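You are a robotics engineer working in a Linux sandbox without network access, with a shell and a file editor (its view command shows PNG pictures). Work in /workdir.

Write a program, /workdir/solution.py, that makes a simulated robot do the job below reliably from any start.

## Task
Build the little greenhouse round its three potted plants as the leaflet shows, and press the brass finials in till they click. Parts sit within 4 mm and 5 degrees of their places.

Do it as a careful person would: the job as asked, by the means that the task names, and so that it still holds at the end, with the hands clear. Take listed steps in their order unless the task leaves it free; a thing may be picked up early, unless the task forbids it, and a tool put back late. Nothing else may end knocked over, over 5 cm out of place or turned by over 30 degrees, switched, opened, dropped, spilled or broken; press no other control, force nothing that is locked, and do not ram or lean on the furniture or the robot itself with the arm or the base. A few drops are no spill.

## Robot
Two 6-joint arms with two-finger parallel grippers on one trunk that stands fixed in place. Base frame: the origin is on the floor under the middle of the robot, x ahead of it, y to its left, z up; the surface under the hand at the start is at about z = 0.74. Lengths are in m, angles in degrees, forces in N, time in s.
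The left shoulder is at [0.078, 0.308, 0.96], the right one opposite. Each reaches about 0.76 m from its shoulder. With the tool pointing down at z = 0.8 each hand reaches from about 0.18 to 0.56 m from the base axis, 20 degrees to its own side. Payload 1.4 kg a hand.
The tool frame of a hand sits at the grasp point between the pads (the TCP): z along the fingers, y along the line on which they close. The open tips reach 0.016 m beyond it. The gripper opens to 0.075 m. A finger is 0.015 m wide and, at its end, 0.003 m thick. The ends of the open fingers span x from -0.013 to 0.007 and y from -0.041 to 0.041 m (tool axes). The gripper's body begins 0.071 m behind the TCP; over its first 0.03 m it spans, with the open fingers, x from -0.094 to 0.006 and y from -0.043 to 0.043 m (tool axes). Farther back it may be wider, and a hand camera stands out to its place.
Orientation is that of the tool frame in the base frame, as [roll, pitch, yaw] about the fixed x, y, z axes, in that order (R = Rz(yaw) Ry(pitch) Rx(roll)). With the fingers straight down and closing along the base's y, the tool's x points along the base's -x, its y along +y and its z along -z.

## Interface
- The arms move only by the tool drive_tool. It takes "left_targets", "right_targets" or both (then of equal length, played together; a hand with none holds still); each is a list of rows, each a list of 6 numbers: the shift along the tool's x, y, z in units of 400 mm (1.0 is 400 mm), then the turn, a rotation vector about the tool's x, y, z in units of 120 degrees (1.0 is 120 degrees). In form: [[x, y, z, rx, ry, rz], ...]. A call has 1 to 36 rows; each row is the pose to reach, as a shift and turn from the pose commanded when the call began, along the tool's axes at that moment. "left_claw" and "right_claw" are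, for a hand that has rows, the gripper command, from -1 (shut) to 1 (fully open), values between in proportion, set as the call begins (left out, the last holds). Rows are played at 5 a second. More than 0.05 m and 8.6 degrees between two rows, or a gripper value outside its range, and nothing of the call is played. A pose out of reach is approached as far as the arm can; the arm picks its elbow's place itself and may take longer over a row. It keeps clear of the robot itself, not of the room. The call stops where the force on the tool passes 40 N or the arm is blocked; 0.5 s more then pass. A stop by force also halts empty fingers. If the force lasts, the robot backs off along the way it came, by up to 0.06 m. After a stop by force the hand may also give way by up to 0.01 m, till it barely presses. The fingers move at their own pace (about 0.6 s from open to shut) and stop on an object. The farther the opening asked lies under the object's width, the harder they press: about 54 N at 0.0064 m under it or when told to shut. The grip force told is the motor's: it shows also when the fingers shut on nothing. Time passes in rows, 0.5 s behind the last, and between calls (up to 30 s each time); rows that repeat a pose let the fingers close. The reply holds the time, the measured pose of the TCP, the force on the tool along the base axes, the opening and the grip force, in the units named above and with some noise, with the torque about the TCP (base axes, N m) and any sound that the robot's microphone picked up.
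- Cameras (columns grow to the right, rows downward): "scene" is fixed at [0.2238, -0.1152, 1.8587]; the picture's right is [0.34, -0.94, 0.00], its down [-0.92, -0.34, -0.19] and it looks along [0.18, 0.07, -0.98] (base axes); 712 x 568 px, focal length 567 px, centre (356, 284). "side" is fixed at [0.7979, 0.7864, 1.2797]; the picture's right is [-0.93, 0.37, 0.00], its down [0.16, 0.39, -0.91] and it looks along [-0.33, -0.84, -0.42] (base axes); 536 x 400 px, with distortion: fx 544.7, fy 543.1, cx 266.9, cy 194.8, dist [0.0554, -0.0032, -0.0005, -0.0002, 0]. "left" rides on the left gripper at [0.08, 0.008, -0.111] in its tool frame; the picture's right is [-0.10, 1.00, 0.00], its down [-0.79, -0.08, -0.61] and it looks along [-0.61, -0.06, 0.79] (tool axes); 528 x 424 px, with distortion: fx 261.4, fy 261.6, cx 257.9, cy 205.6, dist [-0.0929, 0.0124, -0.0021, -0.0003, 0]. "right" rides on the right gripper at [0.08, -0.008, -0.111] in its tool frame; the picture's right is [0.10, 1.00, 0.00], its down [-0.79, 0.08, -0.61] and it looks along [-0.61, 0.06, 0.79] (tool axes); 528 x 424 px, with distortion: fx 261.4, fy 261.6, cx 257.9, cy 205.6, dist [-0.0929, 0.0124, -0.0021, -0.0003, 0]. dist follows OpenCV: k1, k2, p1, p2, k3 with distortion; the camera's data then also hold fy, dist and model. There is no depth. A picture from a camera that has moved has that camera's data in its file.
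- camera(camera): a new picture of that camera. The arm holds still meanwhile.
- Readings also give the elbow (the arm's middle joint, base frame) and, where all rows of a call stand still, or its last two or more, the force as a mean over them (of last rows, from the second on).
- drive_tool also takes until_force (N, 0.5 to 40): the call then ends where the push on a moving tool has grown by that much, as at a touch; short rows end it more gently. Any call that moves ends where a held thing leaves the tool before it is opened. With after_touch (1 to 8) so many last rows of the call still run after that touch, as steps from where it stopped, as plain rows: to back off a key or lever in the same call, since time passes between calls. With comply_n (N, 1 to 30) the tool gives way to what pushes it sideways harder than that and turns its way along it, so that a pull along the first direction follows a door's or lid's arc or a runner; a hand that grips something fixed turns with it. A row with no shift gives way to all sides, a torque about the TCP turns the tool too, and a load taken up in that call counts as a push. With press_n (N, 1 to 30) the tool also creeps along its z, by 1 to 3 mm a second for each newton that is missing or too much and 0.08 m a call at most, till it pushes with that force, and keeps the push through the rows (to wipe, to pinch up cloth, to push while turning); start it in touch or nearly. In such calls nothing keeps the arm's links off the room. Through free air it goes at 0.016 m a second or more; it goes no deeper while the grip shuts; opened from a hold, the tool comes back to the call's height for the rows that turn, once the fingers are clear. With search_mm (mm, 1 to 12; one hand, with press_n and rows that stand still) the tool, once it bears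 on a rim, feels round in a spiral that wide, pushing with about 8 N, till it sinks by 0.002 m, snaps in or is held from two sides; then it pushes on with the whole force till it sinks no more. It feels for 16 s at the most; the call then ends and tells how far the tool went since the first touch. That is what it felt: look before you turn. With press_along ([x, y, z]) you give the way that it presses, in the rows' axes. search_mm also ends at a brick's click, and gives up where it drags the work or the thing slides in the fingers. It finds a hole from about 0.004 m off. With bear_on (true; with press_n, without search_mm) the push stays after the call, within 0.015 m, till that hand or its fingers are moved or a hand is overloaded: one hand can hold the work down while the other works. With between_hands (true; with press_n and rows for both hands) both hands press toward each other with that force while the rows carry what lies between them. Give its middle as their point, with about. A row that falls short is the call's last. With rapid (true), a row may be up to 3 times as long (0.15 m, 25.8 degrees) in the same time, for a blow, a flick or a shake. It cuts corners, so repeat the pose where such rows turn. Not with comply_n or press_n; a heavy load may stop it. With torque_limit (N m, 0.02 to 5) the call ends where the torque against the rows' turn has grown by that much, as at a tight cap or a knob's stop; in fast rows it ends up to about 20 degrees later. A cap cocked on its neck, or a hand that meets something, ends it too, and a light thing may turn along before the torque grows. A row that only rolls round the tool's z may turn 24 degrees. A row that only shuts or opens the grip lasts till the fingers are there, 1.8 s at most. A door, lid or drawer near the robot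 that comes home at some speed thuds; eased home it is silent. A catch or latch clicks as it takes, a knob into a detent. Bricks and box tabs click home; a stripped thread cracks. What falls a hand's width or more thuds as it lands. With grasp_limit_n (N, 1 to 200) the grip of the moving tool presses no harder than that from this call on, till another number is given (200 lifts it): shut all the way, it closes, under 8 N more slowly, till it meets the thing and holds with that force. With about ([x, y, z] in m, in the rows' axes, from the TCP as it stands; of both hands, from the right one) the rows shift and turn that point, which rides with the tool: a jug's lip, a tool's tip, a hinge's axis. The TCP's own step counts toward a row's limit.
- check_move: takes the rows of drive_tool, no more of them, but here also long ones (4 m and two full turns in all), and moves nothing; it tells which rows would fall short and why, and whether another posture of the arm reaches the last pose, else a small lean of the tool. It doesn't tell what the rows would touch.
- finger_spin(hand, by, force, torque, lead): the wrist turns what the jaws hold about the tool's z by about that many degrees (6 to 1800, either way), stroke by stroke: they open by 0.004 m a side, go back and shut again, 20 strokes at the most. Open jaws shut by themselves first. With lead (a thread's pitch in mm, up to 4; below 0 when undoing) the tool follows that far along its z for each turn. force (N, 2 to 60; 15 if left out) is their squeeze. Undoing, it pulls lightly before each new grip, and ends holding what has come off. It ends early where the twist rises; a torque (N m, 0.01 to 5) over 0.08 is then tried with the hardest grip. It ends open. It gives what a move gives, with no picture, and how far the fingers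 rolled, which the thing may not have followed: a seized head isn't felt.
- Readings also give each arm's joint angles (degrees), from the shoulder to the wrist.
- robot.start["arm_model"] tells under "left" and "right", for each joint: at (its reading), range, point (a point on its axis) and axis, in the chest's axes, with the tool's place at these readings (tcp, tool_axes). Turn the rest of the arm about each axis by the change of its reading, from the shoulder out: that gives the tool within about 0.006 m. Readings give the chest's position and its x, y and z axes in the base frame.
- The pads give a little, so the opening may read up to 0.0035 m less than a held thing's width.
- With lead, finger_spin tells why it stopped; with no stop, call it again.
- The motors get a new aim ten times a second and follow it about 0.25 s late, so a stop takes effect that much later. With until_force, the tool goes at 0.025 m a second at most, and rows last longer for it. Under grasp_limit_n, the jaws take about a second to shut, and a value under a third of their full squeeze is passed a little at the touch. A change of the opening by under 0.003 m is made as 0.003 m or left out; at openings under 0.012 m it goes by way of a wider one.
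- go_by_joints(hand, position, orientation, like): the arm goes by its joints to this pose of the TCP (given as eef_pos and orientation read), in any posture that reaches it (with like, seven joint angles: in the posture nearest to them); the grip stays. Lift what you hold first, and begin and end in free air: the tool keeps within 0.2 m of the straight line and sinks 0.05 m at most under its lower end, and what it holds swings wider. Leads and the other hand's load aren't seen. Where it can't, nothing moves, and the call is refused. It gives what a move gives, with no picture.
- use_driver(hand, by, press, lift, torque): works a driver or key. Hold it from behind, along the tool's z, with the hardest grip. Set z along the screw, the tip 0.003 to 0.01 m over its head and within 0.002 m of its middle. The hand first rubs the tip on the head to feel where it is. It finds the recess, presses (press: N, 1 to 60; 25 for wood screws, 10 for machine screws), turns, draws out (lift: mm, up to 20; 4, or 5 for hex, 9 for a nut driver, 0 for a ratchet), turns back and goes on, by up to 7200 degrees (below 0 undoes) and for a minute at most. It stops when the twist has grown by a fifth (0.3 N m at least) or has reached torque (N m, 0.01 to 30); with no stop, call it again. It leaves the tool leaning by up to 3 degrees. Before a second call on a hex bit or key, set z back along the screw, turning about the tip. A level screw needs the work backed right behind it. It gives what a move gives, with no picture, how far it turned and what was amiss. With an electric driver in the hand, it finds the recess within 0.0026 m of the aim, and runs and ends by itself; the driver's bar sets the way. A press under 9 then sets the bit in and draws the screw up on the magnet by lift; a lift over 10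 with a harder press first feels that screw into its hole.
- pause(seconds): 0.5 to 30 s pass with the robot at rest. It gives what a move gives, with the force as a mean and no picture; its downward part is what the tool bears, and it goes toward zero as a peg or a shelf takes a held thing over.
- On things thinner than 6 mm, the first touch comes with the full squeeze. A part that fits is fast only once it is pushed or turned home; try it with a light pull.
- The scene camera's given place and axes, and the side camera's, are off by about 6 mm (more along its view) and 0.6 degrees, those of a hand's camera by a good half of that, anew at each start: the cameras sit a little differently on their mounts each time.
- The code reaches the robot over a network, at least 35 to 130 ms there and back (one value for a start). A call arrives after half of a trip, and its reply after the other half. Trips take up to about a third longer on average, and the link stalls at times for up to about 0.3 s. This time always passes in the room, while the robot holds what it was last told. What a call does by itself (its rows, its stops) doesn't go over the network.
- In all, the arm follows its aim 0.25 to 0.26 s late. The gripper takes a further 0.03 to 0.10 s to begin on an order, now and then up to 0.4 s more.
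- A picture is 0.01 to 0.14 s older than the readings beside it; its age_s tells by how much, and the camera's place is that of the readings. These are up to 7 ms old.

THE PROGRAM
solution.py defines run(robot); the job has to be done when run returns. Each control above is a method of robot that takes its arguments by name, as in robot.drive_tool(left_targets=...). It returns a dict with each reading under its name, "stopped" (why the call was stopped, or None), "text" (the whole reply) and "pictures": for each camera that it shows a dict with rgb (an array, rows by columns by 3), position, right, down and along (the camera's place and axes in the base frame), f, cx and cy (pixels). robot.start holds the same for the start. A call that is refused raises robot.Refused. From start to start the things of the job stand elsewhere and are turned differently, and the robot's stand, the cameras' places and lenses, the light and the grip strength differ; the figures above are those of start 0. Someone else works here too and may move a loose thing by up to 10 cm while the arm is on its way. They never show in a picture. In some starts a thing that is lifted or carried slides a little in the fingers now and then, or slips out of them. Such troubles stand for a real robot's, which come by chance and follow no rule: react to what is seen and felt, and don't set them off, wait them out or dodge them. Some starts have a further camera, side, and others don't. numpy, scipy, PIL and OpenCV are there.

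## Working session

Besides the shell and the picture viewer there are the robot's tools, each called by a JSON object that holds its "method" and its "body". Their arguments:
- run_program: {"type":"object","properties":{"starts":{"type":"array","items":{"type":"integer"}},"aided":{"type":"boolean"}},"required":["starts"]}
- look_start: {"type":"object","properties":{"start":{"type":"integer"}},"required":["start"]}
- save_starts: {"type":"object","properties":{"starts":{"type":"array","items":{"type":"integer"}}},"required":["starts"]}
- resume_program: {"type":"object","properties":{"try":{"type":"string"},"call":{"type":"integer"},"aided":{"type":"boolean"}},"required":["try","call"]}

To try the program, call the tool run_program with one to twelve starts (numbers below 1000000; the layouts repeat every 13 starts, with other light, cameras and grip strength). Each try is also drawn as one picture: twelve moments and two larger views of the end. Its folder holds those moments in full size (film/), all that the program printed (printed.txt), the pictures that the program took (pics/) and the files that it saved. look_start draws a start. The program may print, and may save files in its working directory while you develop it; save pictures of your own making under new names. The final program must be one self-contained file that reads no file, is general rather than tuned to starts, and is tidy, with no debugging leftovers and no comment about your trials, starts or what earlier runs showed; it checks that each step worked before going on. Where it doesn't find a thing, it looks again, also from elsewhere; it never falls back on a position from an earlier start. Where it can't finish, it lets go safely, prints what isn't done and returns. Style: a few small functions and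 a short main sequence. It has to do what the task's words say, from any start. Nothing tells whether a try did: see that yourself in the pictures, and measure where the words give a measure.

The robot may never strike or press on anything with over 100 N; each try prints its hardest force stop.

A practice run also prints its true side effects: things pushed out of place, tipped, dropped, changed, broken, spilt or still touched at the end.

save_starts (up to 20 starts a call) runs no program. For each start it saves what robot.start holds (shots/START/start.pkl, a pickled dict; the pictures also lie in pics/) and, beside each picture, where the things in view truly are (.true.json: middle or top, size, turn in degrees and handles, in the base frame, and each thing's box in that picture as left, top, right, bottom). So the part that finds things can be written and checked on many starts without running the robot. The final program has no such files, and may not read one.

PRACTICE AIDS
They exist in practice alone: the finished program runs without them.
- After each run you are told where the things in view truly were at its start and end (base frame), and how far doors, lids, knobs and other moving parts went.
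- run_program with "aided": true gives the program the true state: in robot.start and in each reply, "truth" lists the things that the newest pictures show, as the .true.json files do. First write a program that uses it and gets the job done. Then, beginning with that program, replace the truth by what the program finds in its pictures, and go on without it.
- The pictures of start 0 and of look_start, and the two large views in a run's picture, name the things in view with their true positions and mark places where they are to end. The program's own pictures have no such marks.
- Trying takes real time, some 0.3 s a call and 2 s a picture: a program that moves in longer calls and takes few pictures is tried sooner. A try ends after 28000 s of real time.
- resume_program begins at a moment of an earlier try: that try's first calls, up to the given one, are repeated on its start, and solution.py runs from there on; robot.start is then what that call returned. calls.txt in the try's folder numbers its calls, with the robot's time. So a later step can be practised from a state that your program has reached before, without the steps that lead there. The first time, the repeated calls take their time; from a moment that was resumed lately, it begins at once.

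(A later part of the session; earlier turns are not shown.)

```bash
cd /workdir && cat src/c_shapes.py src/d_arm.py
```

```text
# ---------------------------------------------------------------- the kit: measures in mm, about the middle of the base on the mat

SQUARE, ROUND = rectangle(-1, 1, -1, 1), circle(0, 0, 1, 24)
BOTH = (-1, 1)
CORNERS = [(46 * a, 80 * b) for a in BOTH for b in BOTH]
MAT_TOP, TABLE_DEPTH, ROOF_PITCH = 0.749, 0.009, 31.8


def mat_shape():
    outline = rectangle(-215, 145, -400, 400)
    racks = [block(10, 365, 220, 34, 0, 17, "wood"), block(-162.5, 365, 81, 30, 0, 9, "wood")]
    racks += [block(x + 4.95 * s, 225, 6, 70, 0, 16, "wood") for x in (110, 58, 6, -46) for s in BOTH]
    racks += [block(x + 6.35 * s, 225, 6, 80, 0, 10, "wood") for x in (-105, -165) for s in BOTH]
    return Shape([slab(outline, -0.1, 0, "mat"), slab(outline, -9, -0.1, "wood")] + racks)


def base_shape():
    holes = [block(x, y, 9, 9, 21, 21.05, "hole") for x, y in CORNERS]
    rings = [slab(circle(0, y, radius, 24), low, high, material) for y in (-48, 0, 48)
             for radius, low, high, material in ((21.6, 21, 22.6, "grey"), (16.5, 22.6, 22.65, "wood"))]
    return Shape([block(0, 0, 132, 200, 0, 21, "wood")] + holes + rings)


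def pot_shape(colour, plant):
    return Shape(turned([(0, 15), (38, 21.2)], colour, ROUND) + [slab(ROUND * 18.7, 38, 38.05, "hole")]
                 + turned([(38, 15), (50, 18), (59, 9)], plant, circle(0, 0, 1, 8)))


def post_shape():
    quarters = [block(5.35 * a, 5.35 * b, 7.3, 7.3, 16, 115.7, "white") for a in BOTH for b in BOTH]
    tenons = [(0, 3.2), (2, 4.6), (16, 4.6)], [(115.7, 4.6), (130, 4.6), (132, 3.2)]
    return Shape(quarters + [block(0, 0, 9.2, 9.2, 16, 115.7, "hole")] + [s for t in tenons for s in turned(t, "white", SQUARE)])


def pane_shape(width, mullions):
    sides = [block(0, s * (width - 6.4) / 2, 2.6, 6.4, 0, 99, "frame") for s in BOTH]
    rails = [block(0, 0, 2.6, width - 12.8, z, z + 4, "frame") for z in (0, 95)]
    return Shape(sides + rails + [block(0, y, 2.6, 2, 4, 95, "frame") for y in mullions] + [block(0, 0, 2.4, width, 0, 99, "glass")])


def eaves_shape():
    bars = [block(46 * s, 0, 24, 184, 0, 12, "white") for s in BOTH] + [block(0, 73.5 * s, 68, 37, 0, 12, "white") for s in BOTH]
    holes = [block(x, y, 10, 10, -0.05, 12.05, "hole") for x, y in CORNERS]
    return Shape(bars + holes + [block(0, 66 * s, 51, 6.2, 12, 12.05, "hole") for s in BOTH])


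def gable_shape():
    solids = [block(0, 0, 6, 48, 0, 10, "white"), block(0, 0, 6, 13.6, 10, 44, "white"), slab(circle(0, 27, 7.5), -3.05, 3.05, "frame", 0)]
    for s in BOTH:
        solids += [slab([(6.8 * s, 10), (61.5 * s, 10), (61.5 * s, 19.7), (6.8 * s, 53.6)], -3, 3, "white", 0),
                   block(0, 64.75 * s, 6, 6.5, 10, 24.6, "white")]
    return Shape(solids)


def ridge_shape():
    ends = [block(0, 77.5 * s, 12, 15, 0, 4, "white") for s in BOTH] + [block(0, 76 * s, 4.6, 4.6, 18, 18.05, "hole") for s in BOTH]
    return Shape([block(0, 0, 12, 170, 4, 18, "white"), block(0, 0, 12, 124, 0, 4, "white")] + ends)


def finial_shape():
    return Shape(turned([(0, 1.5), (1, 1.9), (8, 1.9), (8, 5.4), (9.5, 5.4), (11, 3), (15, 6), (23, 6), (27, 1.9), (34, 0.6)], "brass"))


def roof_shape():
    frame = [block(0, 78 * s, 58, 4, 0, 2.8, "frame") for s in BOTH] + [block(27 * s, 0, 4, 152, 0, 2.8, "frame") for s in BOTH]
    frame += [block(0, 26 * s, 50, 2, 0, 2.8, "frame") for s in BOTH]
    return Shape(frame + turned([(2.8, 4), (9, 4), (9, 6.1), (18, 6.1)], "brass") + [block(0, 0, 58, 160, 0, 2.6, "glass")])


def surroundings():
    """The table, the leaning leaflet and the things beside the mat, as far as the arms have to keep off them."""
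    leaflet = slab([(155, -9), (450, -9), (450, 260), (330, 260)], -400, 340, "clutter", 1)
    neighbours = [slab(rectangle(-20, 500, 425, 900), -9, 45, "glass"), slab(rectangle(-20, 500, 530, 900), -9, 215, "glass")]
    return Shape([slab(rectangle(-260, 500, -408, 1200), -45, -9, "table"), leaflet] + neighbours)


TRUNK = Shape([slab(rectangle(-120, 158, -435, 435), 770, 868, "clutter"), block(0, 0, 150, 150, 0, 1700, "clutter")]
              + [slab(circle(60, 300 * s, 55, 8), 860, 1000, "clutter") for s in BOTH])


class Kind:
    """A sort of part: its shape, how many turns about its z leave it as it is, the points by which it meets its place,
    and its pinches: point, closing axis, width, how far the tips go past the point, and cost."""

    def __init__(self, shape, turns, feet, pinches, spacing=9, skews=(0,), drops=(0,), rests=(np.eye(3),), leeway=0.7):
        self.rests, self.leeway = rests, leeway / 1000
        self.shape, self.turns = shape, pose(R=turn(Z, np.arange(turns) * 360 / turns))
        self.feet, self.pinches, self.skews, self.drops = mm(*feet), pinches, np.array(skews), mm(*drops)
        steps = [np.linspace(a, b, int((b - a) * 1000 / spacing) + 2) for a, b in zip(shape.low, shape.high)]
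        grid = np.array(list(itertools.product(*steps)))
        points = np.vstack([grid[shape.distance(grid) < 0.0005], shape.corners[::max(1, len(shape.corners) // 40)]])
        self.balls = np.c_[points, np.full(len(points), 0.002)]


def pane_kind(width, mullions, skews):
    top = [((0, y, z), X, 3, 8, y / 60 + (z - 88) / 12) for y in np.arange(0, width / 2 - 10, 12) for z in (88, 95)]
    side = [((0, width / 2 - 9, z), X, 3, 8, 1) for z in (30, 55, 80)]
    return Kind(pane_shape(width, mullions), 2, [(0, s * width / 2, 0) for s in BOTH], top + side, 14, skews, (0, 9, 18))


POTS = {"blue": "aloe", "red": "moss", "yellow": "houseleek"}
KINDS = {colour: Kind(pot_shape(colour, plant), 24, [(0, 0, 0)], [((0, 0, 33), Y, 41, 9, 0)], leeway=1.2) for colour, plant in POTS.items()}
KINDS.update(
    post=Kind(post_shape(), 4, [(0, 0, 0)], [((0, 0, z), Y, 18, 13, abs(z - 80) / 70) for z in (35, 55, 75, 92, 106)]),
    wide=pane_kind(150, (-25, 25), range(-20, 21, 4)),
    narrow=pane_kind(82, (0,), (0,)),
    eaves=Kind(eaves_shape(), 2, [(x, y, 0) for x, y in CORNERS],
               [((46, y, 7), X, 24, 5, abs(y) / 50) for y in (-36, -18, 0, 18, 36)]
               + [((x, 73.5, 7), Y, 37, 5, 0.4 + abs(x) / 50) for x in (-15, 0, 15)], 12),
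    gable=Kind(gable_shape(), 2, [(0, 24 * s, 0) for s in BOTH],
               [((0, y, z), X, 6, 9, y / 30) for y, z in ((0, 32), (12, 38), (26, 31), (45, 21))], leeway=0.4),
    ridge=Kind(ridge_shape(), 2, [(0, 66 * s, 0) for s in BOTH], [((0, y, 11), X, 12, 7, y / 45) for y in (0, 20, 45, 72)], leeway=0.5),
    finial=Kind(finial_shape(), 24, [(0, 0, 0)], [((0, 0, 19), Y, 12, 4, 0)], rests=[turn(Y, 90)], leeway=0.4),
    roof=Kind(roof_shape(), 2, [(29 * a, 66 * b, 0) for a in BOTH for b in BOTH],
              [((0, 0, 14), turn(Z, a) @ X, 12, 6, 0) for a in range(0, 180, 15)]
              + [((x, 71, 1.4), Z, 3, 8, 1.5) for x in (-12, 12)] + [((20, y, 1.4), Z, 3, 8, 1) for y in (-50, 50)], 14))


def roof_place(side):
    slope = turn(Y, side * ROOF_PITCH)
    return pose(mm(61.2 * side, 0, 143) - slope @ mm(29 * side, 0, 0), slope)


# The leaflet's steps in order: what goes where, and how far above its place a part comes free.
STEPS = [("red", pose(mm(0, 0, 21)), 4), ("blue", pose(mm(0, 48, 21)), 4), ("yellow", pose(mm(0, -48, 21)), 4)]
STEPS += [("post", pose(mm(x, y, 5)), 16) for x, y in ((46, -80), (-46, -80), (46, 80), (-46, 80))]
STEPS += [("wide", pose(mm(46 * s, 0, 21)), 116) for s in (1, -1)]
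STEPS += [("narrow", pose(mm(0, 80 * s, 21), turn(Z, 90)), 116) for s in BOTH]
STEPS += [("eaves", pose(mm(0, 0, 121)), 16)]
STEPS += [("gable", pose(mm(0, 66 * s, 123), turn(Z, 90)), 10) for s in BOTH]
STEPS += [("ridge", pose(mm(0, 0, 163)), 14)]
STEPS += [("finial", pose(mm(0, 76 * s, 173)), 8) for s in BOTH]
STEPS += [("roof", roof_place(s), 8) for s in (1, -1)]

RACKED = [("post", mm(x, 365, 1)) for x in (-80, -20, 40, 100)]
RACKED += [(kind, mm(x, 225, 0)) for kind, xs in (("wide", (110, 58)), ("narrow", (6, -46)), ("gable", (-105, -165))) for x in xs]
LOOSE = ["eaves", "ridge", "roof", "roof", "red", "blue", "yellow", "finial", "finial"]

# ---------------------------------------------------------------- the hand and arm: what they hide and what they may touch

# Sections of a finger along the tool's z: its extent in x, and its inner and outer face beyond half the opening.
FINGER = np.array([[16, -5.3, 5.2, 0, 2.7], [6, -14.5, 5.2, -0.1, 4.2], [-6, -25.8, 5.2, 0.5, 6.5], [-18, -36.5, 5.2, 1.2, 9.8],
                   [-30, -48.5, 5.2, 2, 15.3], [-42, -67, 5.2, 2.7, 20.4], [-52, -86, 5.2, 3.3, 24.1], [-62, -90, 5.2, 3.5, 27]])
OPEN = 0.075


def finger_balls():
    rows = []
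    for z, count in ((14.6, 3), (8, 4), (0, 4), (-8, 5), (-18, 5), (-29, 5), (-41, 5), (-53, 6)):
        low, high, inner, outer = (np.interp(-z, -FINGER[:, 0], column) for column in FINGER.T[1:])
        radius = (outer - inner) / 2
        rows += [(x, inner + radius, z, radius) for x in np.linspace(low + radius, high - radius, count)]
    return np.array(rows) / 1000


FINGER_BALLS = finger_balls()
PALM_BALLS = np.array([(x, y, -76, 14) for x in (-81, -56, -32, -7) for y in (-34, -11, 11, 34)]
                      + [(-44, 0, z, 34) for z in (-110, -140)] + [(x, 0, -121, 10) for x in (5, 25, 45, 65)] + [(86, 0, -119, 21)]) / 1000
LINK_BALLS = {1: mm((0, 0, 130, 50), (0, 0, 200, 50), (0, 0, 264, 55)),
              2: mm((60, 0, 60, 48), (120, 0, 60, 42), (180, 0, 60, 42), (245, 0, 60, 45)),
              3: mm((40, 0, 45, 38), (74, 0, 50, 38), (74, 0, 0, 38))}


def finger_shape(side):
    sections = [np.insert(rectangle(low, high, side * inner, side * outer), 2, z, 1) for z, low, high, inner, outer in FINGER]
    return Shape([(a, b, "finger") for a, b in zip(sections, sections[1:])])


FINGERS = [finger_shape(s) for s in BOTH]
PALM = Shape([block(-44, 0, 102, 96, -92, -60, "clutter"), slab(circle(-44, 0, 34, 8), -170, -92, "clutter"),
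              block(30, 0, 90, 16, -129, -115, "clutter"), block(87, 0, 30, 40, -137, -116, "clutter")])
LINKS = {1: Shape([block(0, 0, 80, 90, 0, 300, "clutter")]), 2: Shape([block(125, 0, 320, 76, 20, 100, "clutter")]),
         3: Shape([block(55, 0, 110, 72, -36, 86, "clutter")])}
MOUNTS = {"left": pose(mm(80, 8, -111), rot(np.radians([-28.4, -31.35, 91.8]))),
          "right": pose(mm(80, -8, -111), rot(np.radians([-30.5, -27.7, 81.15])))}


def carried(T, balls):
    centres = apply(T, balls[..., :3])
    return np.concatenate([centres, np.broadcast_to(balls[..., 3:], centres.shape[:-1] + (1,))], -1)


def hand_balls(T, opening):
    """Balls (x, y, z, radius) that fill the hand at each of the tool poses."""
    finger = FINGER_BALLS + np.asarray(opening)[..., None, None] * (0, 0.5, 0, 0)
    return np.concatenate([carried(T, finger), carried(T, finger * (1, -1, 1, 1)), carried(T, PALM_BALLS)], -2)


def hand_bodies(opening=OPEN):
    palm = Body("hand", PALM)
    return [palm] + [Body("finger", shape, palm, pose(s * opening / 2 * Y)) for s, shape in zip(BOTH, FINGERS)]


def clearance(balls, bodies, enough=0.03):
    """For each set of balls (sets x balls x 4), the least distance to the bodies, up to what is enough."""
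    flat = balls.reshape(-1, 4)
    gaps = np.full(len(flat), enough)
    reach = flat[:, 3] + enough
    for body in bodies:
        T, shape = body.pose, body.shape
        middle, half = apply(T, shape.middle)[0], np.abs(T[:3, :3]) @ (shape.high - shape.middle)
        near = np.flatnonzero(np.abs(flat[:, 2] - middle[2]) < half[2] + reach)
        for axis in (1, 0):
            near = near[np.abs(flat[near, axis] - middle[axis]) < half[axis] + reach[near]]
        for some in np.array_split(near, len(near) // 20000 + 1) if len(near) else ():
            gaps[some] = np.minimum(gaps[some], shape.distance(apply(inv(T), flat[some, :3])) - flat[some, 3])
    return gaps.reshape(balls.shape[:-1]).min(-1)


# ---------------------------------------------------------------- an arm: where it truly is, and moving it against its friction

class Errors:
    """A Kalman filter for how an arm differs from its readings: where it stands, and several terms for each joint."""

    # Degrees for: offset, play, a remainder that holds only nearby, sag, and waves along the joint's range.
    SPREAD = np.radians([2.0, 0.07, 0.25, 0.5, 0.4, 0.4, 0.15, 0.15])
    PLAY, NEARBY = 1, 2

    def __init__(self, hand):
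        self.hand = hand
        self.mean = np.zeros(6 + 6 * len(self.SPREAD))
        self.joints = self.mean[6:].reshape(6, -1)
        self.joints[:, self.PLAY] = np.radians(-0.14)
        self.cov = np.diag(np.r_[mm(8, 8, 3), np.radians([0.1, 0.1, 0.6]), np.tile(self.SPREAD, 6)] ** 2)

    @property
    def stand(self):
        return nudge(self.mean[:6])

    def terms(self, q, strain=0.0):
        one = np.ones_like(q)
        lever = jacobian(self.hand, q)[..., 2, :] / 0.5
        return np.stack([one, one * strain, one, lever, np.sin(q), np.cos(q), np.sin(3 * q), np.cos(3 * q)], -1)

    def offset(self, q, strain=0.0):
        return (self.terms(q, strain) * self.joints).sum(-1)

    def travel(self, change):
        """The nearby remainder fades as the joints move on."""
        keep = np.exp(-norm(change) / np.radians(40)) * 0.99
        nearby = np.arange(6 + self.NEARBY, len(self.mean), len(self.SPREAD))
        self.mean[nearby] *= keep
        self.cov[nearby] *= keep
        self.cov[:, nearby] *= keep
        self.cov[nearby, nearby] += (1 - keep ** 2) * self.SPREAD[self.NEARBY] ** 2

    def slopes(self, q, strain):
        """The tool's shift and turn, in its own axes, for each unknown."""
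        T = fk(self.hand, q)
        stand = np.block([[np.eye(3), np.cross(np.eye(3), T[:3, 3]).T], [np.zeros((3, 3)), np.eye(3)]])
        joints = (jacobian(self.hand, q)[..., None] * self.terms(q, strain)).reshape(6, -1)
        return np.kron(np.eye(2), T[:3, :3].T) @ np.c_[stand, joints]

    def learn(self, slopes, before, after, twist):
        gain = self.cov @ slopes.T @ np.linalg.inv(before)
        self.mean += gain @ twist
        self.cov -= gain @ (before - after) @ gain.T


def worst(miss):
    """The largest of the misses sideways, in height and in turn."""
    return max(norm(miss[:-1, :2].ravel()), norm(miss[:-1, 2]), norm(miss[-1]))


class Arm:
    """Joint angles here are those of the links, as well as they are known; aims are what the motors are told."""

    STIFFNESS = np.array([80, 80, 80, 10, 10, 10.0])

    def __init__(self, shop, hand):
        self.shop, self.hand, self.errors = shop, hand, Errors(hand)
        self.body, *self.fingers = hand_bodies()
        self.links = {k: Body("link", shape) for k, shape in LINKS.items()}
        self.bodies = [self.body] + self.fingers + list(self.links.values())
        self.eye = Body("eye", None, self.body, MOUNTS[hand])
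        self.lag = np.radians([[0.5, 1.4, 1.1, 1.0, 0.75, 0.7]] * 2)
        self.strain = np.zeros(6)
        self.held = self.reading = self.aim = None

    def read(self, reply):
        q = np.radians(np.delete(reply[self.hand + "_joint angles"], 2) - JOINT_ZERO) * JOINT_SIGNS[self.hand]
        J = jacobian(self.hand, q)[:3]
        q = q + J.T @ np.linalg.solve(J @ J.T + 0.012 * np.eye(3), reply[self.hand + "_eef_pos"] - fk(self.hand, q)[:3, 3])
        if self.reading is None:
            self.reading = self.aim = q
        self.errors.travel(q - self.reading)
        self.strain = np.clip(self.strain + (q - self.reading) / np.radians(0.13), -1, 1)
        self.reading, self.opening = q, reply[self.hand + "_opening"]
        self.force = np.array(reply[self.hand + "_force"])
        self.update()

    def update(self):
        self.q = self.reading + self.errors.offset(self.reading, self.strain)
        self.show(self.q)

    def show(self, q):
        """Put the arm's bodies at these joint angles."""
        frames = self.frames(q)
        self.body.put(None, frames[-1])
        for k, link in self.links.items():
            link.put(None, frames[k])
        for s, finger in zip(BOTH, self.fingers):
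            finger.put(self.body, pose(s * self.opening / 2 * Y))

    def frames(self, q):
        stand = self.errors.stand
        return [stand @ T for T in chain(self.hand, q)]

    def ik(self, T):
        return ik(self.hand, inv(self.errors.stand) @ T)

    def room(self, q):
        return np.minimum(room(q - self.errors.joints[:, 0]), np.degrees(q[..., 2] - LOW[2]) + 2)

    def balls(self, q, opening):
        """Balls that fill the hand and the links, and how far the camera keeps from its own arm."""
        frames = self.frames(q)
        hand = hand_balls(frames[-1], opening)
        links = np.concatenate([carried(frames[k], balls) for k, balls in LINK_BALLS.items()], -2)
        own = norm(links[..., :3] - hand[..., -1:, :3]) - links[..., 3] - hand[..., -1:, 3]
        return np.concatenate([hand, links[..., 1:, :]], -2), own.min(-1)

    def sync(self):
        """Make the aim known by sending the arm to where it is."""
        T = fk(self.hand, self.reading)
        angles = Rotation.from_matrix(T[:3, :3]).as_euler("xyz", degrees=True)
        self.aim = self.reading
        self.shop.call("go_by_joints", hand=self.hand, position=T[:3, 3].tolist(), orientation=angles.tolist())

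    def play(self, aims, opening=None, **options):
        """Send the motors through these aims, a row each. False if the robot stopped on the way."""
        rows, last = [], self.aim
        for aim in np.clip(aims, LOW - np.radians(4) * np.eye(6)[2], HIGH):
            step = twist_of(inv(fk(self.hand, last)) @ fk(self.hand, aim))
            count = int(max(norm(step[:3]) / 0.045, norm(step[3:]) / np.radians(7.8))) + 1
            rows += list(np.linspace(last, aim, count + 1)[1:])
            last = aim
        if opening is not None:
            options[self.hand + "_claw"] = float(np.clip(2 * opening / OPEN - 1, -1, 1))
        for some in np.array_split(np.array(rows), (len(rows) + 35) // 36):
            twists = twist_of(inv(fk(self.hand, self.aim)) @ fk(self.hand, some)) / np.repeat([0.4, np.radians(120)], 3)
            self.aim = some[-1]
            if self.shop.call("drive_tool", **{self.hand + "_targets": twists.tolist()}, **options)["stopped"]:
                self.sync()
                return False
        return True

    def motors(self, q):
        return q - self.errors.offset(q - self.errors.joints[:, 0])

    def slack(self):
        return self.aim - self.motors(self.q)

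    def lead(self, lean):
        """How far the aims must be ahead for the joints to move up (lean 1), move down (-1), or rest with the least strain (0)."""
        return (self.lag[0] * (lean + 1) + self.lag[1] * (lean - 1)) / 2

    def aims_for(self, path):
        """Aims that lead each joint by its lag in the way it is going."""
        lean, leans = np.zeros(6), []
        for step in np.diff(np.vstack([self.q, path]), axis=0):
            lean = np.clip(lean + step / np.radians(0.03), -1, 1)
            leans.append(lean)
        return self.motors(path) + self.lead(np.array(leans)), lean

    def follow(self, path, opening=None, free=True):
        """Go along joint angles. In free air, learn from the end of the move how far each joint lags."""
        aims, lean = self.aims_for(np.vstack([path, path[-1]]))
        done = self.play(aims, opening)
        if done and free:
            for lag, s in zip(self.lag, (1, -1)):
                lag += 0.6 * (lean == s) * np.clip(s * self.slack() - lag, -0.01, 0.01)
            self.lag = np.clip(self.lag, np.radians(0.1), np.radians(3.5))
        return done

    def paced(self, corners, pace=0.04):
        """Rows along straight joint moves through the corners, slower at each of them."""
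        rows = []
        for start, end in zip(corners, corners[1:]):
            T = fk(self.hand, np.linspace(start, end, 12))
            steps = twist_of(inv(T[:-1]) @ T[1:])
            way = max(norm(steps[:, :3]).sum(), 0.32 * norm(steps[:, 3:]).sum(), 0.25 * np.abs(end - start).max(), 1e-6)
            done = 0.0
            while done < way:
                done += min(pace, 0.012 + 0.8 * done, 0.008 + 0.5 * (way - done))
                rows.append(start + min(done / way, 1) * (end - start))
        return np.array(rows)

    def straight(self, T, pace):
        """Joint angles along a straight move of the tool."""
        start = self.body.pose
        twist = twist_of(inv(start) @ T)
        count = int(max(norm(twist[:3]), 0.3 * norm(twist[3:])) / pace) + 1
        return self.ik(start @ nudge(np.linspace(0, 1, count + 1)[1:, None] * twist))

    def line(self, T, pace=0.01, opening=None, free=True):
        return self.follow(self.straight(T, pace), opening, free)

    def grip(self, opening, force=200):
        return self.play([self.aim] * (2 if force > 60 else 6), opening, grasp_limit_n=force)

    def relax(self):
        """Take the strain out of the joints, so that nothing springs when the fingers let go."""
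        return self.follow(self.q[None])

    def ghost(self, T):
        """Bodies that stand for the arm with its tool at another pose."""
        self.show(self.ik(T))
        bodies = [Body(b.name, b.shape, None, b.pose) for b in self.bodies]
        self.show(self.q)
        return bodies

    def misses(self, T, points):
        """How far points of the tool frame have to go yet for the tool to be at a pose."""
        return apply(T, points) - apply(self.body.pose, points)

    def over(self, T, height):
        """The tool pose from which the shoulder alone lowers the tool to a pose."""
        q = self.ik(T)
        return self.frames(q + height / jacobian(self.hand, q)[2, 1] * np.eye(6)[1])[-1]

    def dip(self, depth):
        """Lower the tool by the shoulder alone: the other joints stay stuck, so the tool keeps its line."""
        steps = np.linspace(0, depth, int(abs(depth) / 0.003) + 2)[1:, None]
        return self.follow(self.q - steps / jacobian(self.hand, self.q)[2, 1] * np.eye(6)[1], free=False)

    def amiss(self, T, points, within):
        """How far the tool is off a pose, and how each joint changes that, in units of what is allowed sideways, in height
        and in turn. Sideways counts what a dip would leave."""
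        here, J = self.body.pose, jacobian(self.hand, self.q)
        moves = J[:3].T + np.cross(J[3:].T, (apply(here, points) - here[:3, 3])[:, None])
        down = moves[:, 1].mean(0)
        W = (np.eye(3) - np.outer(Z, down * (1, 1, 0) / down[2])) / np.array([within[0], within[0], within[1]]) / np.sqrt(len(points))
        return (np.vstack([self.misses(T, points) @ W, rotvec(T @ inv(here)) / within[2]]),
                np.concatenate([(moves @ W).transpose(0, 2, 1), J[None, 3:] / within[2]]))

    def settle(self, T, points, within, tries=14):
        """Bring the tool to a pose. Every joint that is moved sticks and slips a little, so each try moves only those
        that are needed."""
        for _ in range(tries):
            miss, A = self.amiss(T, points, within)
            if worst(miss) < 1:
                return True
            scatter = np.radians([0.06, 0.15, 0.1, 0.12, 0.16, 0.22] + np.array([0, 0.12, 0.3, 0.12, 0, 0]) / np.cos(min(self.q[2] - 0.24, 0)))
            options = []
            for used in itertools.product((0, 1), repeat=6):
                B = (A * used).reshape(-1, 6)
                step = np.linalg.solve(B.T @ B + 100 * np.eye(6), B.T @ miss.ravel())
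                left = miss - A @ step
                options.append((np.sum(left ** 2) + np.sum((B * scatter) ** 2) + 1e3 * max(worst(left) - 0.8, 0), list(step)))
            if not self.follow(self.q + np.array(min(options)[1])[None]):
                break
        return False

    def push(self, force, rows=4):
        """Bear on something with a force (base axes), by the give of the joints."""
        torques = jacobian(self.hand, self.q)[:3].T @ force
        friction = self.lead(np.clip(torques / 0.15, -1, 1))
        return self.play(np.linspace(self.aim, self.motors(self.q) + torques / self.STIFFNESS + friction, rows + 1)[[*range(1, rows + 1), rows]])
```

```bash
cd /workdir && cat src/e_shop.py src/f_plan.py
```

```text
# ---------------------------------------------------------------- the workplace: what is where, looking at it, and getting about in it

class Trouble(Exception):
    """A step did not work as planned; the caller looks again and tries anew."""


def sliding(millimetres):
    """The doubt about the base when it may have slid so far on the mat."""
    return doubt((millimetres, millimetres, 0.02), (0.01, 0.01, 0.5 * millimetres))


class Part(Body):
    def __init__(self, name, parent, local, unsure):
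        super().__init__(name, KINDS[name].shape)
        self.kind, self.home, self.shown, self.width = KINDS[name], None, 0.0, 0.0
        self.put(parent, local, unsure)

    def middle(self):
        return apply(self.pose, self.shape.middle)[0]


class Shop:
    def __init__(self, robot):
        self.robot, self.random = robot, np.random.default_rng(0)
        self.arms = [Arm(self, hand) for hand in HANDS]
        for arm in self.arms:
            arm.read(robot.start)
        self.mat, self.trunk = Body("mat", mat_shape()), Body("trunk", TRUNK)
        self.base, self.room = Body("base", base_shape(), self.mat), Body("room", surroundings(), self.mat)
        self.base.doubt = sliding(0.5)
        self.parts, self.mirages, self.heard, self.overhead = [], [], [], None

    def call(self, control, **arguments):
        reply = getattr(self.robot, control)(**arguments)
        for arm in self.arms:
            arm.read(reply)
        self.heard += [line for line in reply["text"].splitlines() if "click" in line]
        return reply

    def other(self, arm):
        return self.arms[arm is self.arms[0]]

    def standing(self, but=None):
        """All that is not carried."""
        return [self.mat, self.base, self.room, self.trunk] + [p for p in self.parts if p.hangs_on(self.mat) and p is not but]

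    def obstacles(self, arm):
        other = self.other(arm)
        return self.standing() + other.bodies + [other.held] * bool(other.held)

    def everything(self):
        return [self.mat, self.base, self.room, self.trunk] + self.parts + self.arms[0].bodies + self.arms[1].bodies

    def view(self, arm):
        return View(self.robot.camera(camera=arm.hand)["pictures"][arm.hand], arm.eye)

    def look(self, arms, wanted=None):
        """Take pictures from these hands, and fit the hands and the parts in sight to them. True if the wanted part shows."""
        views, scene = [self.view(arm) for arm in arms], self.everything()
        movers = [arm for arm in self.arms if arm in arms or (wanted and arm.held is wanted)]
        slopes = [arm.errors.slopes(arm.q, arm.strain) for arm in movers]
        for arm, H in zip(movers, slopes):
            arm.body.doubt = H @ arm.errors.cov @ H.T + doubt(0.1, 0.02)
        loose, built = ([root] + [p for p in self.parts if p.parent is root and p is not wanted] for root in (self.mat, self.base))
        shaken = self.base.doubt[0, 0] > 0.001 ** 2
        for arm, view in zip(arms, views):
            rough_fit(arm.body, outlines([view], loose + built * (not shaken), scene, 8))
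        if shaken:
            rough_fit(self.base, outlines(views, built, scene, 6))
        for arm, view in zip(arms, views):
            lines = outlines([view], loose + built, scene, 8)
            fine_fit([arm.body] + [self.base] * bool(shaken), lines, (5.0, 3.0))
            if support(lines) < 0.25:
                arm.body.local, view.lost = arm.body.expected, True
        if wanted:
            self.make_out(wanted, views, scene)
        for reaches, spacing in (((3.0,), 6), ((2.0, 1.5), 4)):
            lines = outlines([v for v in views if not v.lost], loose + built, scene, 1.5 * spacing)
            lines += outlines(views, [wanted] * bool(wanted), scene, 0.6 * spacing)
            parts = [p for p in self.parts if any(o.body is p for o in lines)]
            left = fine_fit([arm.body for arm in movers] + parts + [self.base], lines, reaches)
        self.base.put(self.mat, self.base.local, left[-6:, -6:] + sliding(0.1))
        blocks = [left[i:i + 6, i:i + 6] for i in range(0, len(left), 6)]
        for part in self.parts:
            part.shown = support([o for o in lines if o.body is part])
        for part, rest in zip(parts, blocks[len(movers):]):
            part.put(part.parent, *((part.local, rest + doubt(0.2, 0.2)) if part.shown > 0.35 else (part.expected, part.doubt)))
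        for arm, H, rest in zip(movers, slopes, blocks):
            arm.errors.learn(H, arm.body.doubt, rest, twist_of(inv(arm.body.expected) @ arm.body.local))
            arm.update()
        return bool(wanted) and wanted.shown > 0.4

    def make_out(self, part, views, scene):
        """Get a part near its pose in the pictures. One that lies may also be the other way round."""
        middle, tries = apply(part.local, part.shape.middle)[0], []
        reversible = part.parent is self.mat and part.name == "finial" and abs(part.local[2, 2]) < 0.5
        for start in [part.local] + [pose(middle, turn(Z, 180)) @ pose(-middle) @ part.local] * int(reversible):
            part.put(part.parent, start, part.doubt)
            rough_fit(part, outlines(views, [part], scene, 3), part.doubt + doubt(1.5, 1.0))
            lines = outlines(views, [part], scene, 3)
            fine_fit([part], lines, (4.0, 2.5))
            tries.append((support(lines), start, part.local))
        _, part.expected, part.local = max(tries, key=lambda t: t[0])

    def gaps(self, arm, q, opening, bodies):
        """How far the arm and its load keep from the bodies, at each set of joint angles."""
        balls, own = arm.balls(q, opening)
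        if arm.held:
            T = arm.frames(q)[-1] @ arm.held.local
            balls = np.concatenate([balls, carried(T, arm.held.kind.balls)], -2)
            if arm.held.name in POTS:
                own = np.where(T[..., 2, 2] > np.cos(np.radians(18)), own, -1)
        return np.minimum(clearance(balls, bodies), own + 0.02)

    def route(self, arm, goal, opening):
        """Corners of a clear way to the goal: straight if possible, else the shortest among some random raised ones."""
        bodies, start = self.obstacles(arm), arm.q
        ends = self.gaps(arm, np.array([start, goal]), opening, bodies)
        lift = np.array([0, -1, 0.1, 0.9, 0, 0])
        for spread in (0, 0.05, 0.12, 0.2, 0.3, 0.45):
            count = 80 if spread else 1
            shares = self.random.uniform((0, 0.7), (0.3, 1), (count, 2))[..., None]
            vias = start + shares * (goal - start) + spread * self.random.normal(size=(count, 2, 6))
            vias += (0.35 + spread) * bool(spread) * self.random.uniform(size=(count, 2, 1)) * lift
            vias = np.clip(vias, np.minimum(LOW + 0.12, np.minimum(start, goal)), np.maximum(HIGH - 0.12, np.maximum(start, goal)))
            ways = np.concatenate([np.broadcast_to(start, (count, 1, 6)), vias, np.broadcast_to(goal, (count, 1, 6))], 1)
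            ways = ways[np.argsort(norm(np.diff(ways, axis=1) * (1, 1, 1, 0.6, 0.5, 0.3)).sum(1))]
            for some in np.array_split(ways, (count + 7) // 8):
                q = np.concatenate([np.linspace(some[:, k], some[:, k + 1], n, axis=1) for k, n in enumerate((14, 26, 14))], 1)
                tips = fk(arm.hand, q)[..., :3, 3]
                needed = np.minimum(ends[0] + 0.2 * norm(tips - tips[:, :1]), ends[1] + 0.2 * norm(tips - tips[:, -1:])) - 0.003
                clear = np.all(self.gaps(arm, q, opening, bodies) >= np.minimum(needed, 0.022), 1)
                if clear.any():
                    return some[clear.argmax()]
        return None

    def go(self, arm, goal, opening=None):
        """Bring an arm to these joint angles, with the other one out of the way if need be."""
        other, width = self.other(arm), max(arm.opening, opening or 0)
        if self.gaps(arm, goal[None], width, other.bodies)[0] < 0.025 and not other.held:
            self.park(other)
        corners = self.route(arm, goal, width)
        if corners is None and norm(other.q - self.resting(other)) > 0.2 and not other.held:
            self.park(other)
            corners = self.route(arm, goal, width)
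        if corners is None or not arm.follow(arm.paced(corners), opening):
            raise Trouble(f"no clear way for the {arm.hand} arm")

    def resting(self, arm):
        return np.radians([55 * SIDE[arm.hand], 0, -5, 75, 0, 0])

    def park(self, arm):
        corners = self.route(arm, self.resting(arm), arm.opening)
        if corners is None or not arm.follow(arm.paced(corners)):
            raise Trouble(f"the {arm.hand} arm cannot get clear")

    def watch(self, arm, points, keep_off=(), near=0.2, steep=0.6, along=0 * Z):
        """Bring an arm's camera to where it sees the points best, clear of the given bodies, looking along a line if it can."""
        count, middle = 1500, points.mean(0)
        back = turn(Z, self.random.uniform(0, 360, count)) @ turn(Y, self.random.uniform(5, 80, count)) @ Z
        side = unit(np.cross(Z, back))
        aimed = np.stack([side, np.cross(-back, side), -back], -1) @ turn(Z, self.random.uniform(-180, 180, count)) @ turn(X, -19)
        q = np.vstack([arm.q, arm.ik(pose(middle + back * self.random.uniform(near, near + 0.14, (count, 1)), aimed) @ inv(arm.eye.local))])
        q = q[(arm.room(q) > 6) | (np.arange(len(q)) == 0)]
        balls, own = arm.balls(q, 0.0)
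        clear = (own > 0.01) & (clearance(balls, self.standing() + list(keep_off), 0.04) > 0.03)
        if not clear.any():
            return False
        q, eyes = q[clear], arm.frames(q[clear])[-1] @ arm.eye.local
        seen = apply(inv(eyes), points)
        framed = (np.abs(seen[..., 0]) < 0.75 * seen[..., 2]) & (np.abs(seen[..., 1] + 0.38 * seen[..., 2]) < 0.32 * seen[..., 2])
        costs = 6 * norm(seen).mean(1) + 4 * (1 - framed.mean(1)) + 0.25 * norm(q - arm.q) + 0.4 * (norm(q - arm.q) > 0)
        costs += 1.5 * (unit(eyes[:, :3, 3] - middle)[:, 2] - steep) ** 2 + 3 * np.maximum(0.65 * norm(along) - np.abs(unit(eyes[:, :3, 3] - middle) @ along), 0)
        best = np.argsort(costs)[:60]
        for i in best:
            rays = points - eyes[i, :3, 3]
            costs[i] += 4 * np.mean(cast(self.standing() + list(keep_off), eyes[i, :3, 3], unit(rays))[0] < norm(rays) - 0.02)
        goal = q[best[costs[best].argmin()]]
        if norm(goal - arm.q) > 0:
            self.go(arm, goal, 0.0)
        return True


# ---------------------------------------------------------------- choosing grips

STANDOFF, PASSING, PARKING = 0.035, 4.0, 3.0


class Grips:
    """Tool poses in a part's frame, each with the width between the pads, a cost, and the skew at which it is taken."""

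    def __init__(self, poses, widths, costs, skews=None):
        self.poses, self.widths, self.costs = poses, widths, costs
        self.skews = np.zeros(len(poses)) if skews is None else skews

    def __getitem__(self, which):
        which = np.atleast_1d(which)
        return Grips(self.poses[which], self.widths[which], self.costs[which], self.skews[which])

    def __len__(self):
        return len(self.poses)

    def times(self, count):
        return self[np.tile(np.arange(len(self)), count)]

    def turned(self, turns):
        more = self.times(len(turns))
        more.poses = (turns[:, None] @ self.poses).reshape(-1, 4, 4)
        return more

    def skewed(self, skews):
        more = self.times(len(skews))
        more.skews = np.repeat(skews, len(self))
        return more

    def taken(self):
        return self.poses @ pose(R=turn(X, self.skews))

    def opening(self):
        return np.minimum(self.widths + 0.018 + 0.0007 * np.abs(self.skews), OPEN)


def grips_of(kind):
    """Every pinch of a kind from all round its closing axis, where the fingers keep off the part."""
    poses, widths, costs = [], [], []
    for (point, axis, width, bite, cost), s in itertools.product(kind.pinches, BOTH):
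        ahead = -X if axis[2] else -Z
        R = np.c_[np.cross(s * axis, ahead), s * axis, ahead] @ turn(Y, np.arange(-180, 180, 7.5))
        poses += list(pose(mm(*point), R) @ pose(mm(0, 0, bite - 16)))
        widths, costs = widths + [width / 1000] * len(R), costs + [cost] * len(R)
    grips = Grips(np.array(poses), np.array(widths), np.array(costs))
    balls = hand_balls(grips.poses, grips.widths + 0.008)
    deep = (np.arange(balls.shape[1]) >= 2 * len(FINGER_BALLS))
    part = [Body("part", kind.shape)]
    return grips[(clearance(balls[:, ~deep], part) > 0.002) & (clearance(balls[:, deep], part) > 0.008)]


def best_few(costs, count):
    order = np.argsort(costs)[:count]
    return order[np.isfinite(costs[order])]


def ease(arm, T, opening, bodies):
    """A cost for each tool pose that grows near the ends of the joints' ranges and near the bodies; infinite beyond."""
    q, costs = arm.ik(T), np.full(len(T), np.inf)
    left = arm.room(q)
    ok = np.flatnonzero(left > 3)
    if len(ok):
        balls, own = arm.balls(q[ok], np.broadcast_to(opening, len(T))[ok])
        gap = 1000 * np.minimum(clearance(balls, bodies, 0.01), own)
        costs[ok] = np.where(gap > -2, (np.maximum(10 - left[ok], 0) / 5) ** 2 + (np.maximum(8 - gap, 0) / 4) ** 2 + 1.5 * np.maximum(2 - gap, 0), np.inf)
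    return costs


def ease_along(arm, T, shifts, opening, bodies, costs):
    """The worst ease on a passage, for the poses whose cost so far is finite."""
    costs, opening = costs.copy(), np.broadcast_to(opening, len(T))
    for shift in shifts:
        ok = np.isfinite(costs)
        costs[ok] = np.maximum(costs[ok], ease(arm, pose(np.broadcast_to(shift, (len(T), 3))[ok]) @ T[ok], opening[ok], bodies))
    return costs


def ease_to_leave(arm, T, opening, bodies, costs, up=Z):
    """The best way for open fingers to come and go: backward, upward or between. Gives costs and ways."""
    ways = [unit(k * up - (1 - k) * T[:, :3, 2] + 1e-6) for k in (0.5, 1, 0)]
    tries = np.array([ease_along(arm, T, [way * STANDOFF * k for k in (1, 0.3, 0.65)], opening, bodies, costs) + 0.05 * i
                      for i, way in enumerate(ways)])
    return tries.min(0), np.array(ways)[tries.argmin(0), np.arange(len(T))]


class Plan:
    """How a part gets to its place: straight from a grip, by way of the other hand, or by way of a new spot on the mat."""

    def __init__(self, shop, part, place, depth):
        self.shop, self.part, self.kind, self.place, self.depth = shop, part, part.kind, place, depth
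        self.goals = place @ self.kind.turns
        self.bodies, self.grips, self.memo = shop.standing(but=part), grips_of(part.kind), {}

    def remembered(self, key, work):
        if key not in self.memo:
            self.memo[key] = work()
        return self.memo[key]

    def placing(self, arm, grips):
        """Cost of setting the part from each grip, with the best (turn of the goal, height of release) for it."""
        choices = list(itertools.product(self.goals, self.kind.drops))
        T = np.concatenate([pose(drop * Z) @ self.shop.base.pose @ goal @ grips.poses for goal, drop in choices])
        drops, opening = np.repeat([drop for _, drop in choices], len(grips)), np.tile(grips.widths, len(choices))
        rises = [(share * (self.depth + 0.015 - drops))[:, None] * Z for share in (1, 0.5, 0.15)]
        costs = ease(arm, T, opening + 0.011, self.bodies)
        costs = ease_along(arm, T, rises, opening, self.bodies, costs)
        costs = ease_to_leave(arm, T, opening + 0.011, self.bodies + [Body("goal", self.kind.shape, self.shop.base, self.place)], costs)[0]
        ok = np.isfinite(costs)
        q = arm.ik(T[ok])
        stretch = np.maximum(-36 - np.degrees(q[:, 2]), 0) / 14
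        costs[ok] += 4 * np.abs(jacobian(arm.hand, q)[:, 2, 3:]).sum(1) + stretch ** 2 + 80 * drops[ok] + (1 + T[ok, 2, 2]) / 2
        costs = costs.reshape(len(choices), -1)
        return costs.min(0) + grips.costs, [choices[i] for i in costs.argmin(0)]

    def picking(self, arm, grips, where):
        """Cost of taking each grip on the part where it lies, and the way to come in."""
        T = pose(0.003 * Z) @ where @ grips.taken()
        bodies = self.bodies + [Body("part", self.kind.shape, None, where)] * (where.ndim == 2)
        costs = np.where(np.abs(T[:, 2, 1]) < 0.1 + 0.016 * np.abs(grips.skews), 0, np.inf)
        costs = ease_along(arm, T, [0 * Z, 0.03 * Z], grips.opening(), bodies, costs)
        costs, ways = ease_to_leave(arm, T, grips.opening(), bodies, costs)
        return costs + (grips.skews / 9) ** 2 + 0.5 * (grips.skews != 0), ways

    def worth(self, arm, passes):
        """The grips from which an arm does best, with that many passes allowed, and their costs."""
        def work():
            if passes:
                grips = self.grips[self.shop.random.permutation(len(self.grips))[:90]]
                costs = self.passing(arm, grips, passes)[0] + grips.costs
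            else:
                grips, costs = self.grips, self.placing(arm, self.grips)[0]
            best = best_few(costs + self.shop.random.uniform(0, 1.5, len(costs)) * (costs > costs.min()), 36)
            return grips[best], costs[best]
        return self.remembered((arm.hand, passes), work)

    def meetings(self, arm, count):
        """Random poses of a hand in the room in front of the robot, with its joints far from their ends."""
        random = self.shop.random
        R = rot(unit(random.normal(size=(6 * count, 3))) * random.uniform(0, np.pi, (6 * count, 1))) @ turn(Y, 130)
        T = pose(random.uniform((0.25, -0.15, 0.93), (0.5, 0.2, 1.12), (6 * count, 3)), R)
        return T[arm.room(arm.ik(T)) > 15]

    def passing(self, arm, grips, passes):
        """Cost of going on from each grip by passing the part to the other hand, and that hand's grip."""
        other = self.shop.other(arm)
        takes, values = self.worth(other, passes - 1)
        takes, values = takes.turned(self.kind.turns), np.tile(values, len(self.kind.turns))
        meetings = self.remembered(arm.hand, lambda: self.meetings(arm, 200))
        costs, chosen = np.full(len(grips), np.inf), [None] * len(grips)
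        for i in range(len(grips) if len(takes) else 0):
            relative = inv(grips.poses[i]) @ takes.poses
            gaps = clearance(hand_balls(relative, takes.opening()), hand_bodies(grips.widths[i] + 0.014), 0.035)
            totals = np.where(gaps > 0.016, values + PASSING + 100 * (0.035 - gaps), np.inf)
            for k in best_few(totals, 6):
                if np.sum(other.room(other.ik(meetings @ relative[k])) > 10) > 2:
                    costs[i], chosen[i] = totals[k], takes[k]
                    break
        return costs, chosen

    def spots(self):
        """Free spots on the mat from which the part can go straight to its place, and their costs."""
        random, count = self.shop.random, 400
        lying = turn(Y, 90) if self.name == "finial" else np.eye(3)
        middle = np.c_[random.uniform((-0.19, -0.33), (0.06, 0.33), (count, 2)), np.full(count, np.abs(lying[2]) @ (self.kind.shape.high - self.kind.shape.middle))]
        spots = pose(middle, turn(Z, random.uniform(0, 360, count)) @ lying) @ pose(-self.kind.shape.middle)
        on_mat = np.all(np.abs(apply(spots, self.kind.balls[:, :3])[..., :2] - mm(-35, 0)) < mm(172, 392), (1, 2))
        spots = self.shop.mat.pose @ spots[on_mat]
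        spots = spots[clearance(carried(pose(0.02 * Z) @ spots, self.kind.balls * (1, 1, 1, 0) + (0, 0, 0, 0.018)), self.bodies) > 0][:60]
        costs = np.full(len(spots), np.inf)
        for arm in self.shop.arms:
            grips, values = self.worth(arm, 0)
            grips, values = grips.turned(self.kind.turns), np.tile(values, len(self.kind.turns))
            if len(grips) and len(spots):
                picks = self.picking(arm, grips.times(len(spots)), np.repeat(spots, len(grips), 0))[0]
                costs = np.minimum(costs, (picks.reshape(len(spots), -1) + values).min(1))
        best = best_few(costs, 16)
        return spots[best], costs[best]

    def parking(self, arm, grips):
        """Cost of going on from each grip by setting the part down elsewhere, and where."""
        spots, values = self.remembered("spots", self.spots) if self.name in LOOSE else ([], [])
        if not len(spots):
            return np.full(len(grips), np.inf), [None] * len(grips)
        spots, values = (spots[:, None] @ self.kind.turns).reshape(-1, 4, 4), np.repeat(values, len(self.kind.turns))
        tries = grips.times(len(spots))
        tries.skews[:] = 0
        costs = self.picking(arm, tries, np.repeat(spots, len(grips), 0))[0].reshape(len(spots), -1) + values[:, None]
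        return costs.min(0) + PARKING, spots[costs.argmin(0)]

    @property
    def name(self):
        return self.part.name

    def least(self):
        return min(self.worth(arm, 0)[1].min(initial=np.inf) for arm in self.shop.arms)

    def onward(self, arm, grips):
        """For each grip the cheapest way on, as (cost, what to do, how). Dearer ways are worked out only if needed."""
        ways = (("place", 0, lambda: self.placing(arm, grips)), ("park", PARKING, lambda: self.parking(arm, grips)),
                ("pass", PASSING, lambda: self.passing(arm, grips, 1)), ("pass", 2 * PASSING, lambda: self.passing(arm, grips, 2)))
        best = [(np.inf, None, None)] * len(grips)
        for what, least, work in ways:
            if min(b[0] for b in best) > least + self.least() + 1 or not least:
                costs, hows = work()
                best = [(c, what, how) if c < b[0] else b for c, how, b in zip(costs + (what != "place") * grips.costs / 2, hows, best)]
        return best

    def first_grip(self):
        """The cost of this plan, the plan, and the arm, the grip and the way in with which to take the part up."""
        count = len(self.kind.turns) * len(self.kind.skews)
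        grips, found = self.grips.turned(self.kind.turns).skewed(self.kind.skews), []
        options = [(arm, *self.picking(arm, grips, self.part.pose)) for arm in self.shop.arms]
        for arm, costs, ways in options:
            totals = costs + np.tile(self.placing(arm, self.grips)[0], count)
            found += [(totals[i], arm, grips[i], ways[i]) for i in best_few(totals, 1)]
        for arm, costs, ways in options:
            some = best_few(costs + grips.costs + self.shop.random.uniform(0, 1.5, len(costs)), 40)
            if len(some) and min([f[0] for f in found], default=np.inf) > self.least() + PARKING + costs.min():
                found += [(costs[i] + on[0], arm, grips[i], ways[i]) for i, on in zip(some, self.onward(arm, grips[some]))]
        cost, *first = min(found, key=lambda f: f[0], default=(np.inf,))
        return cost, self, *first
```

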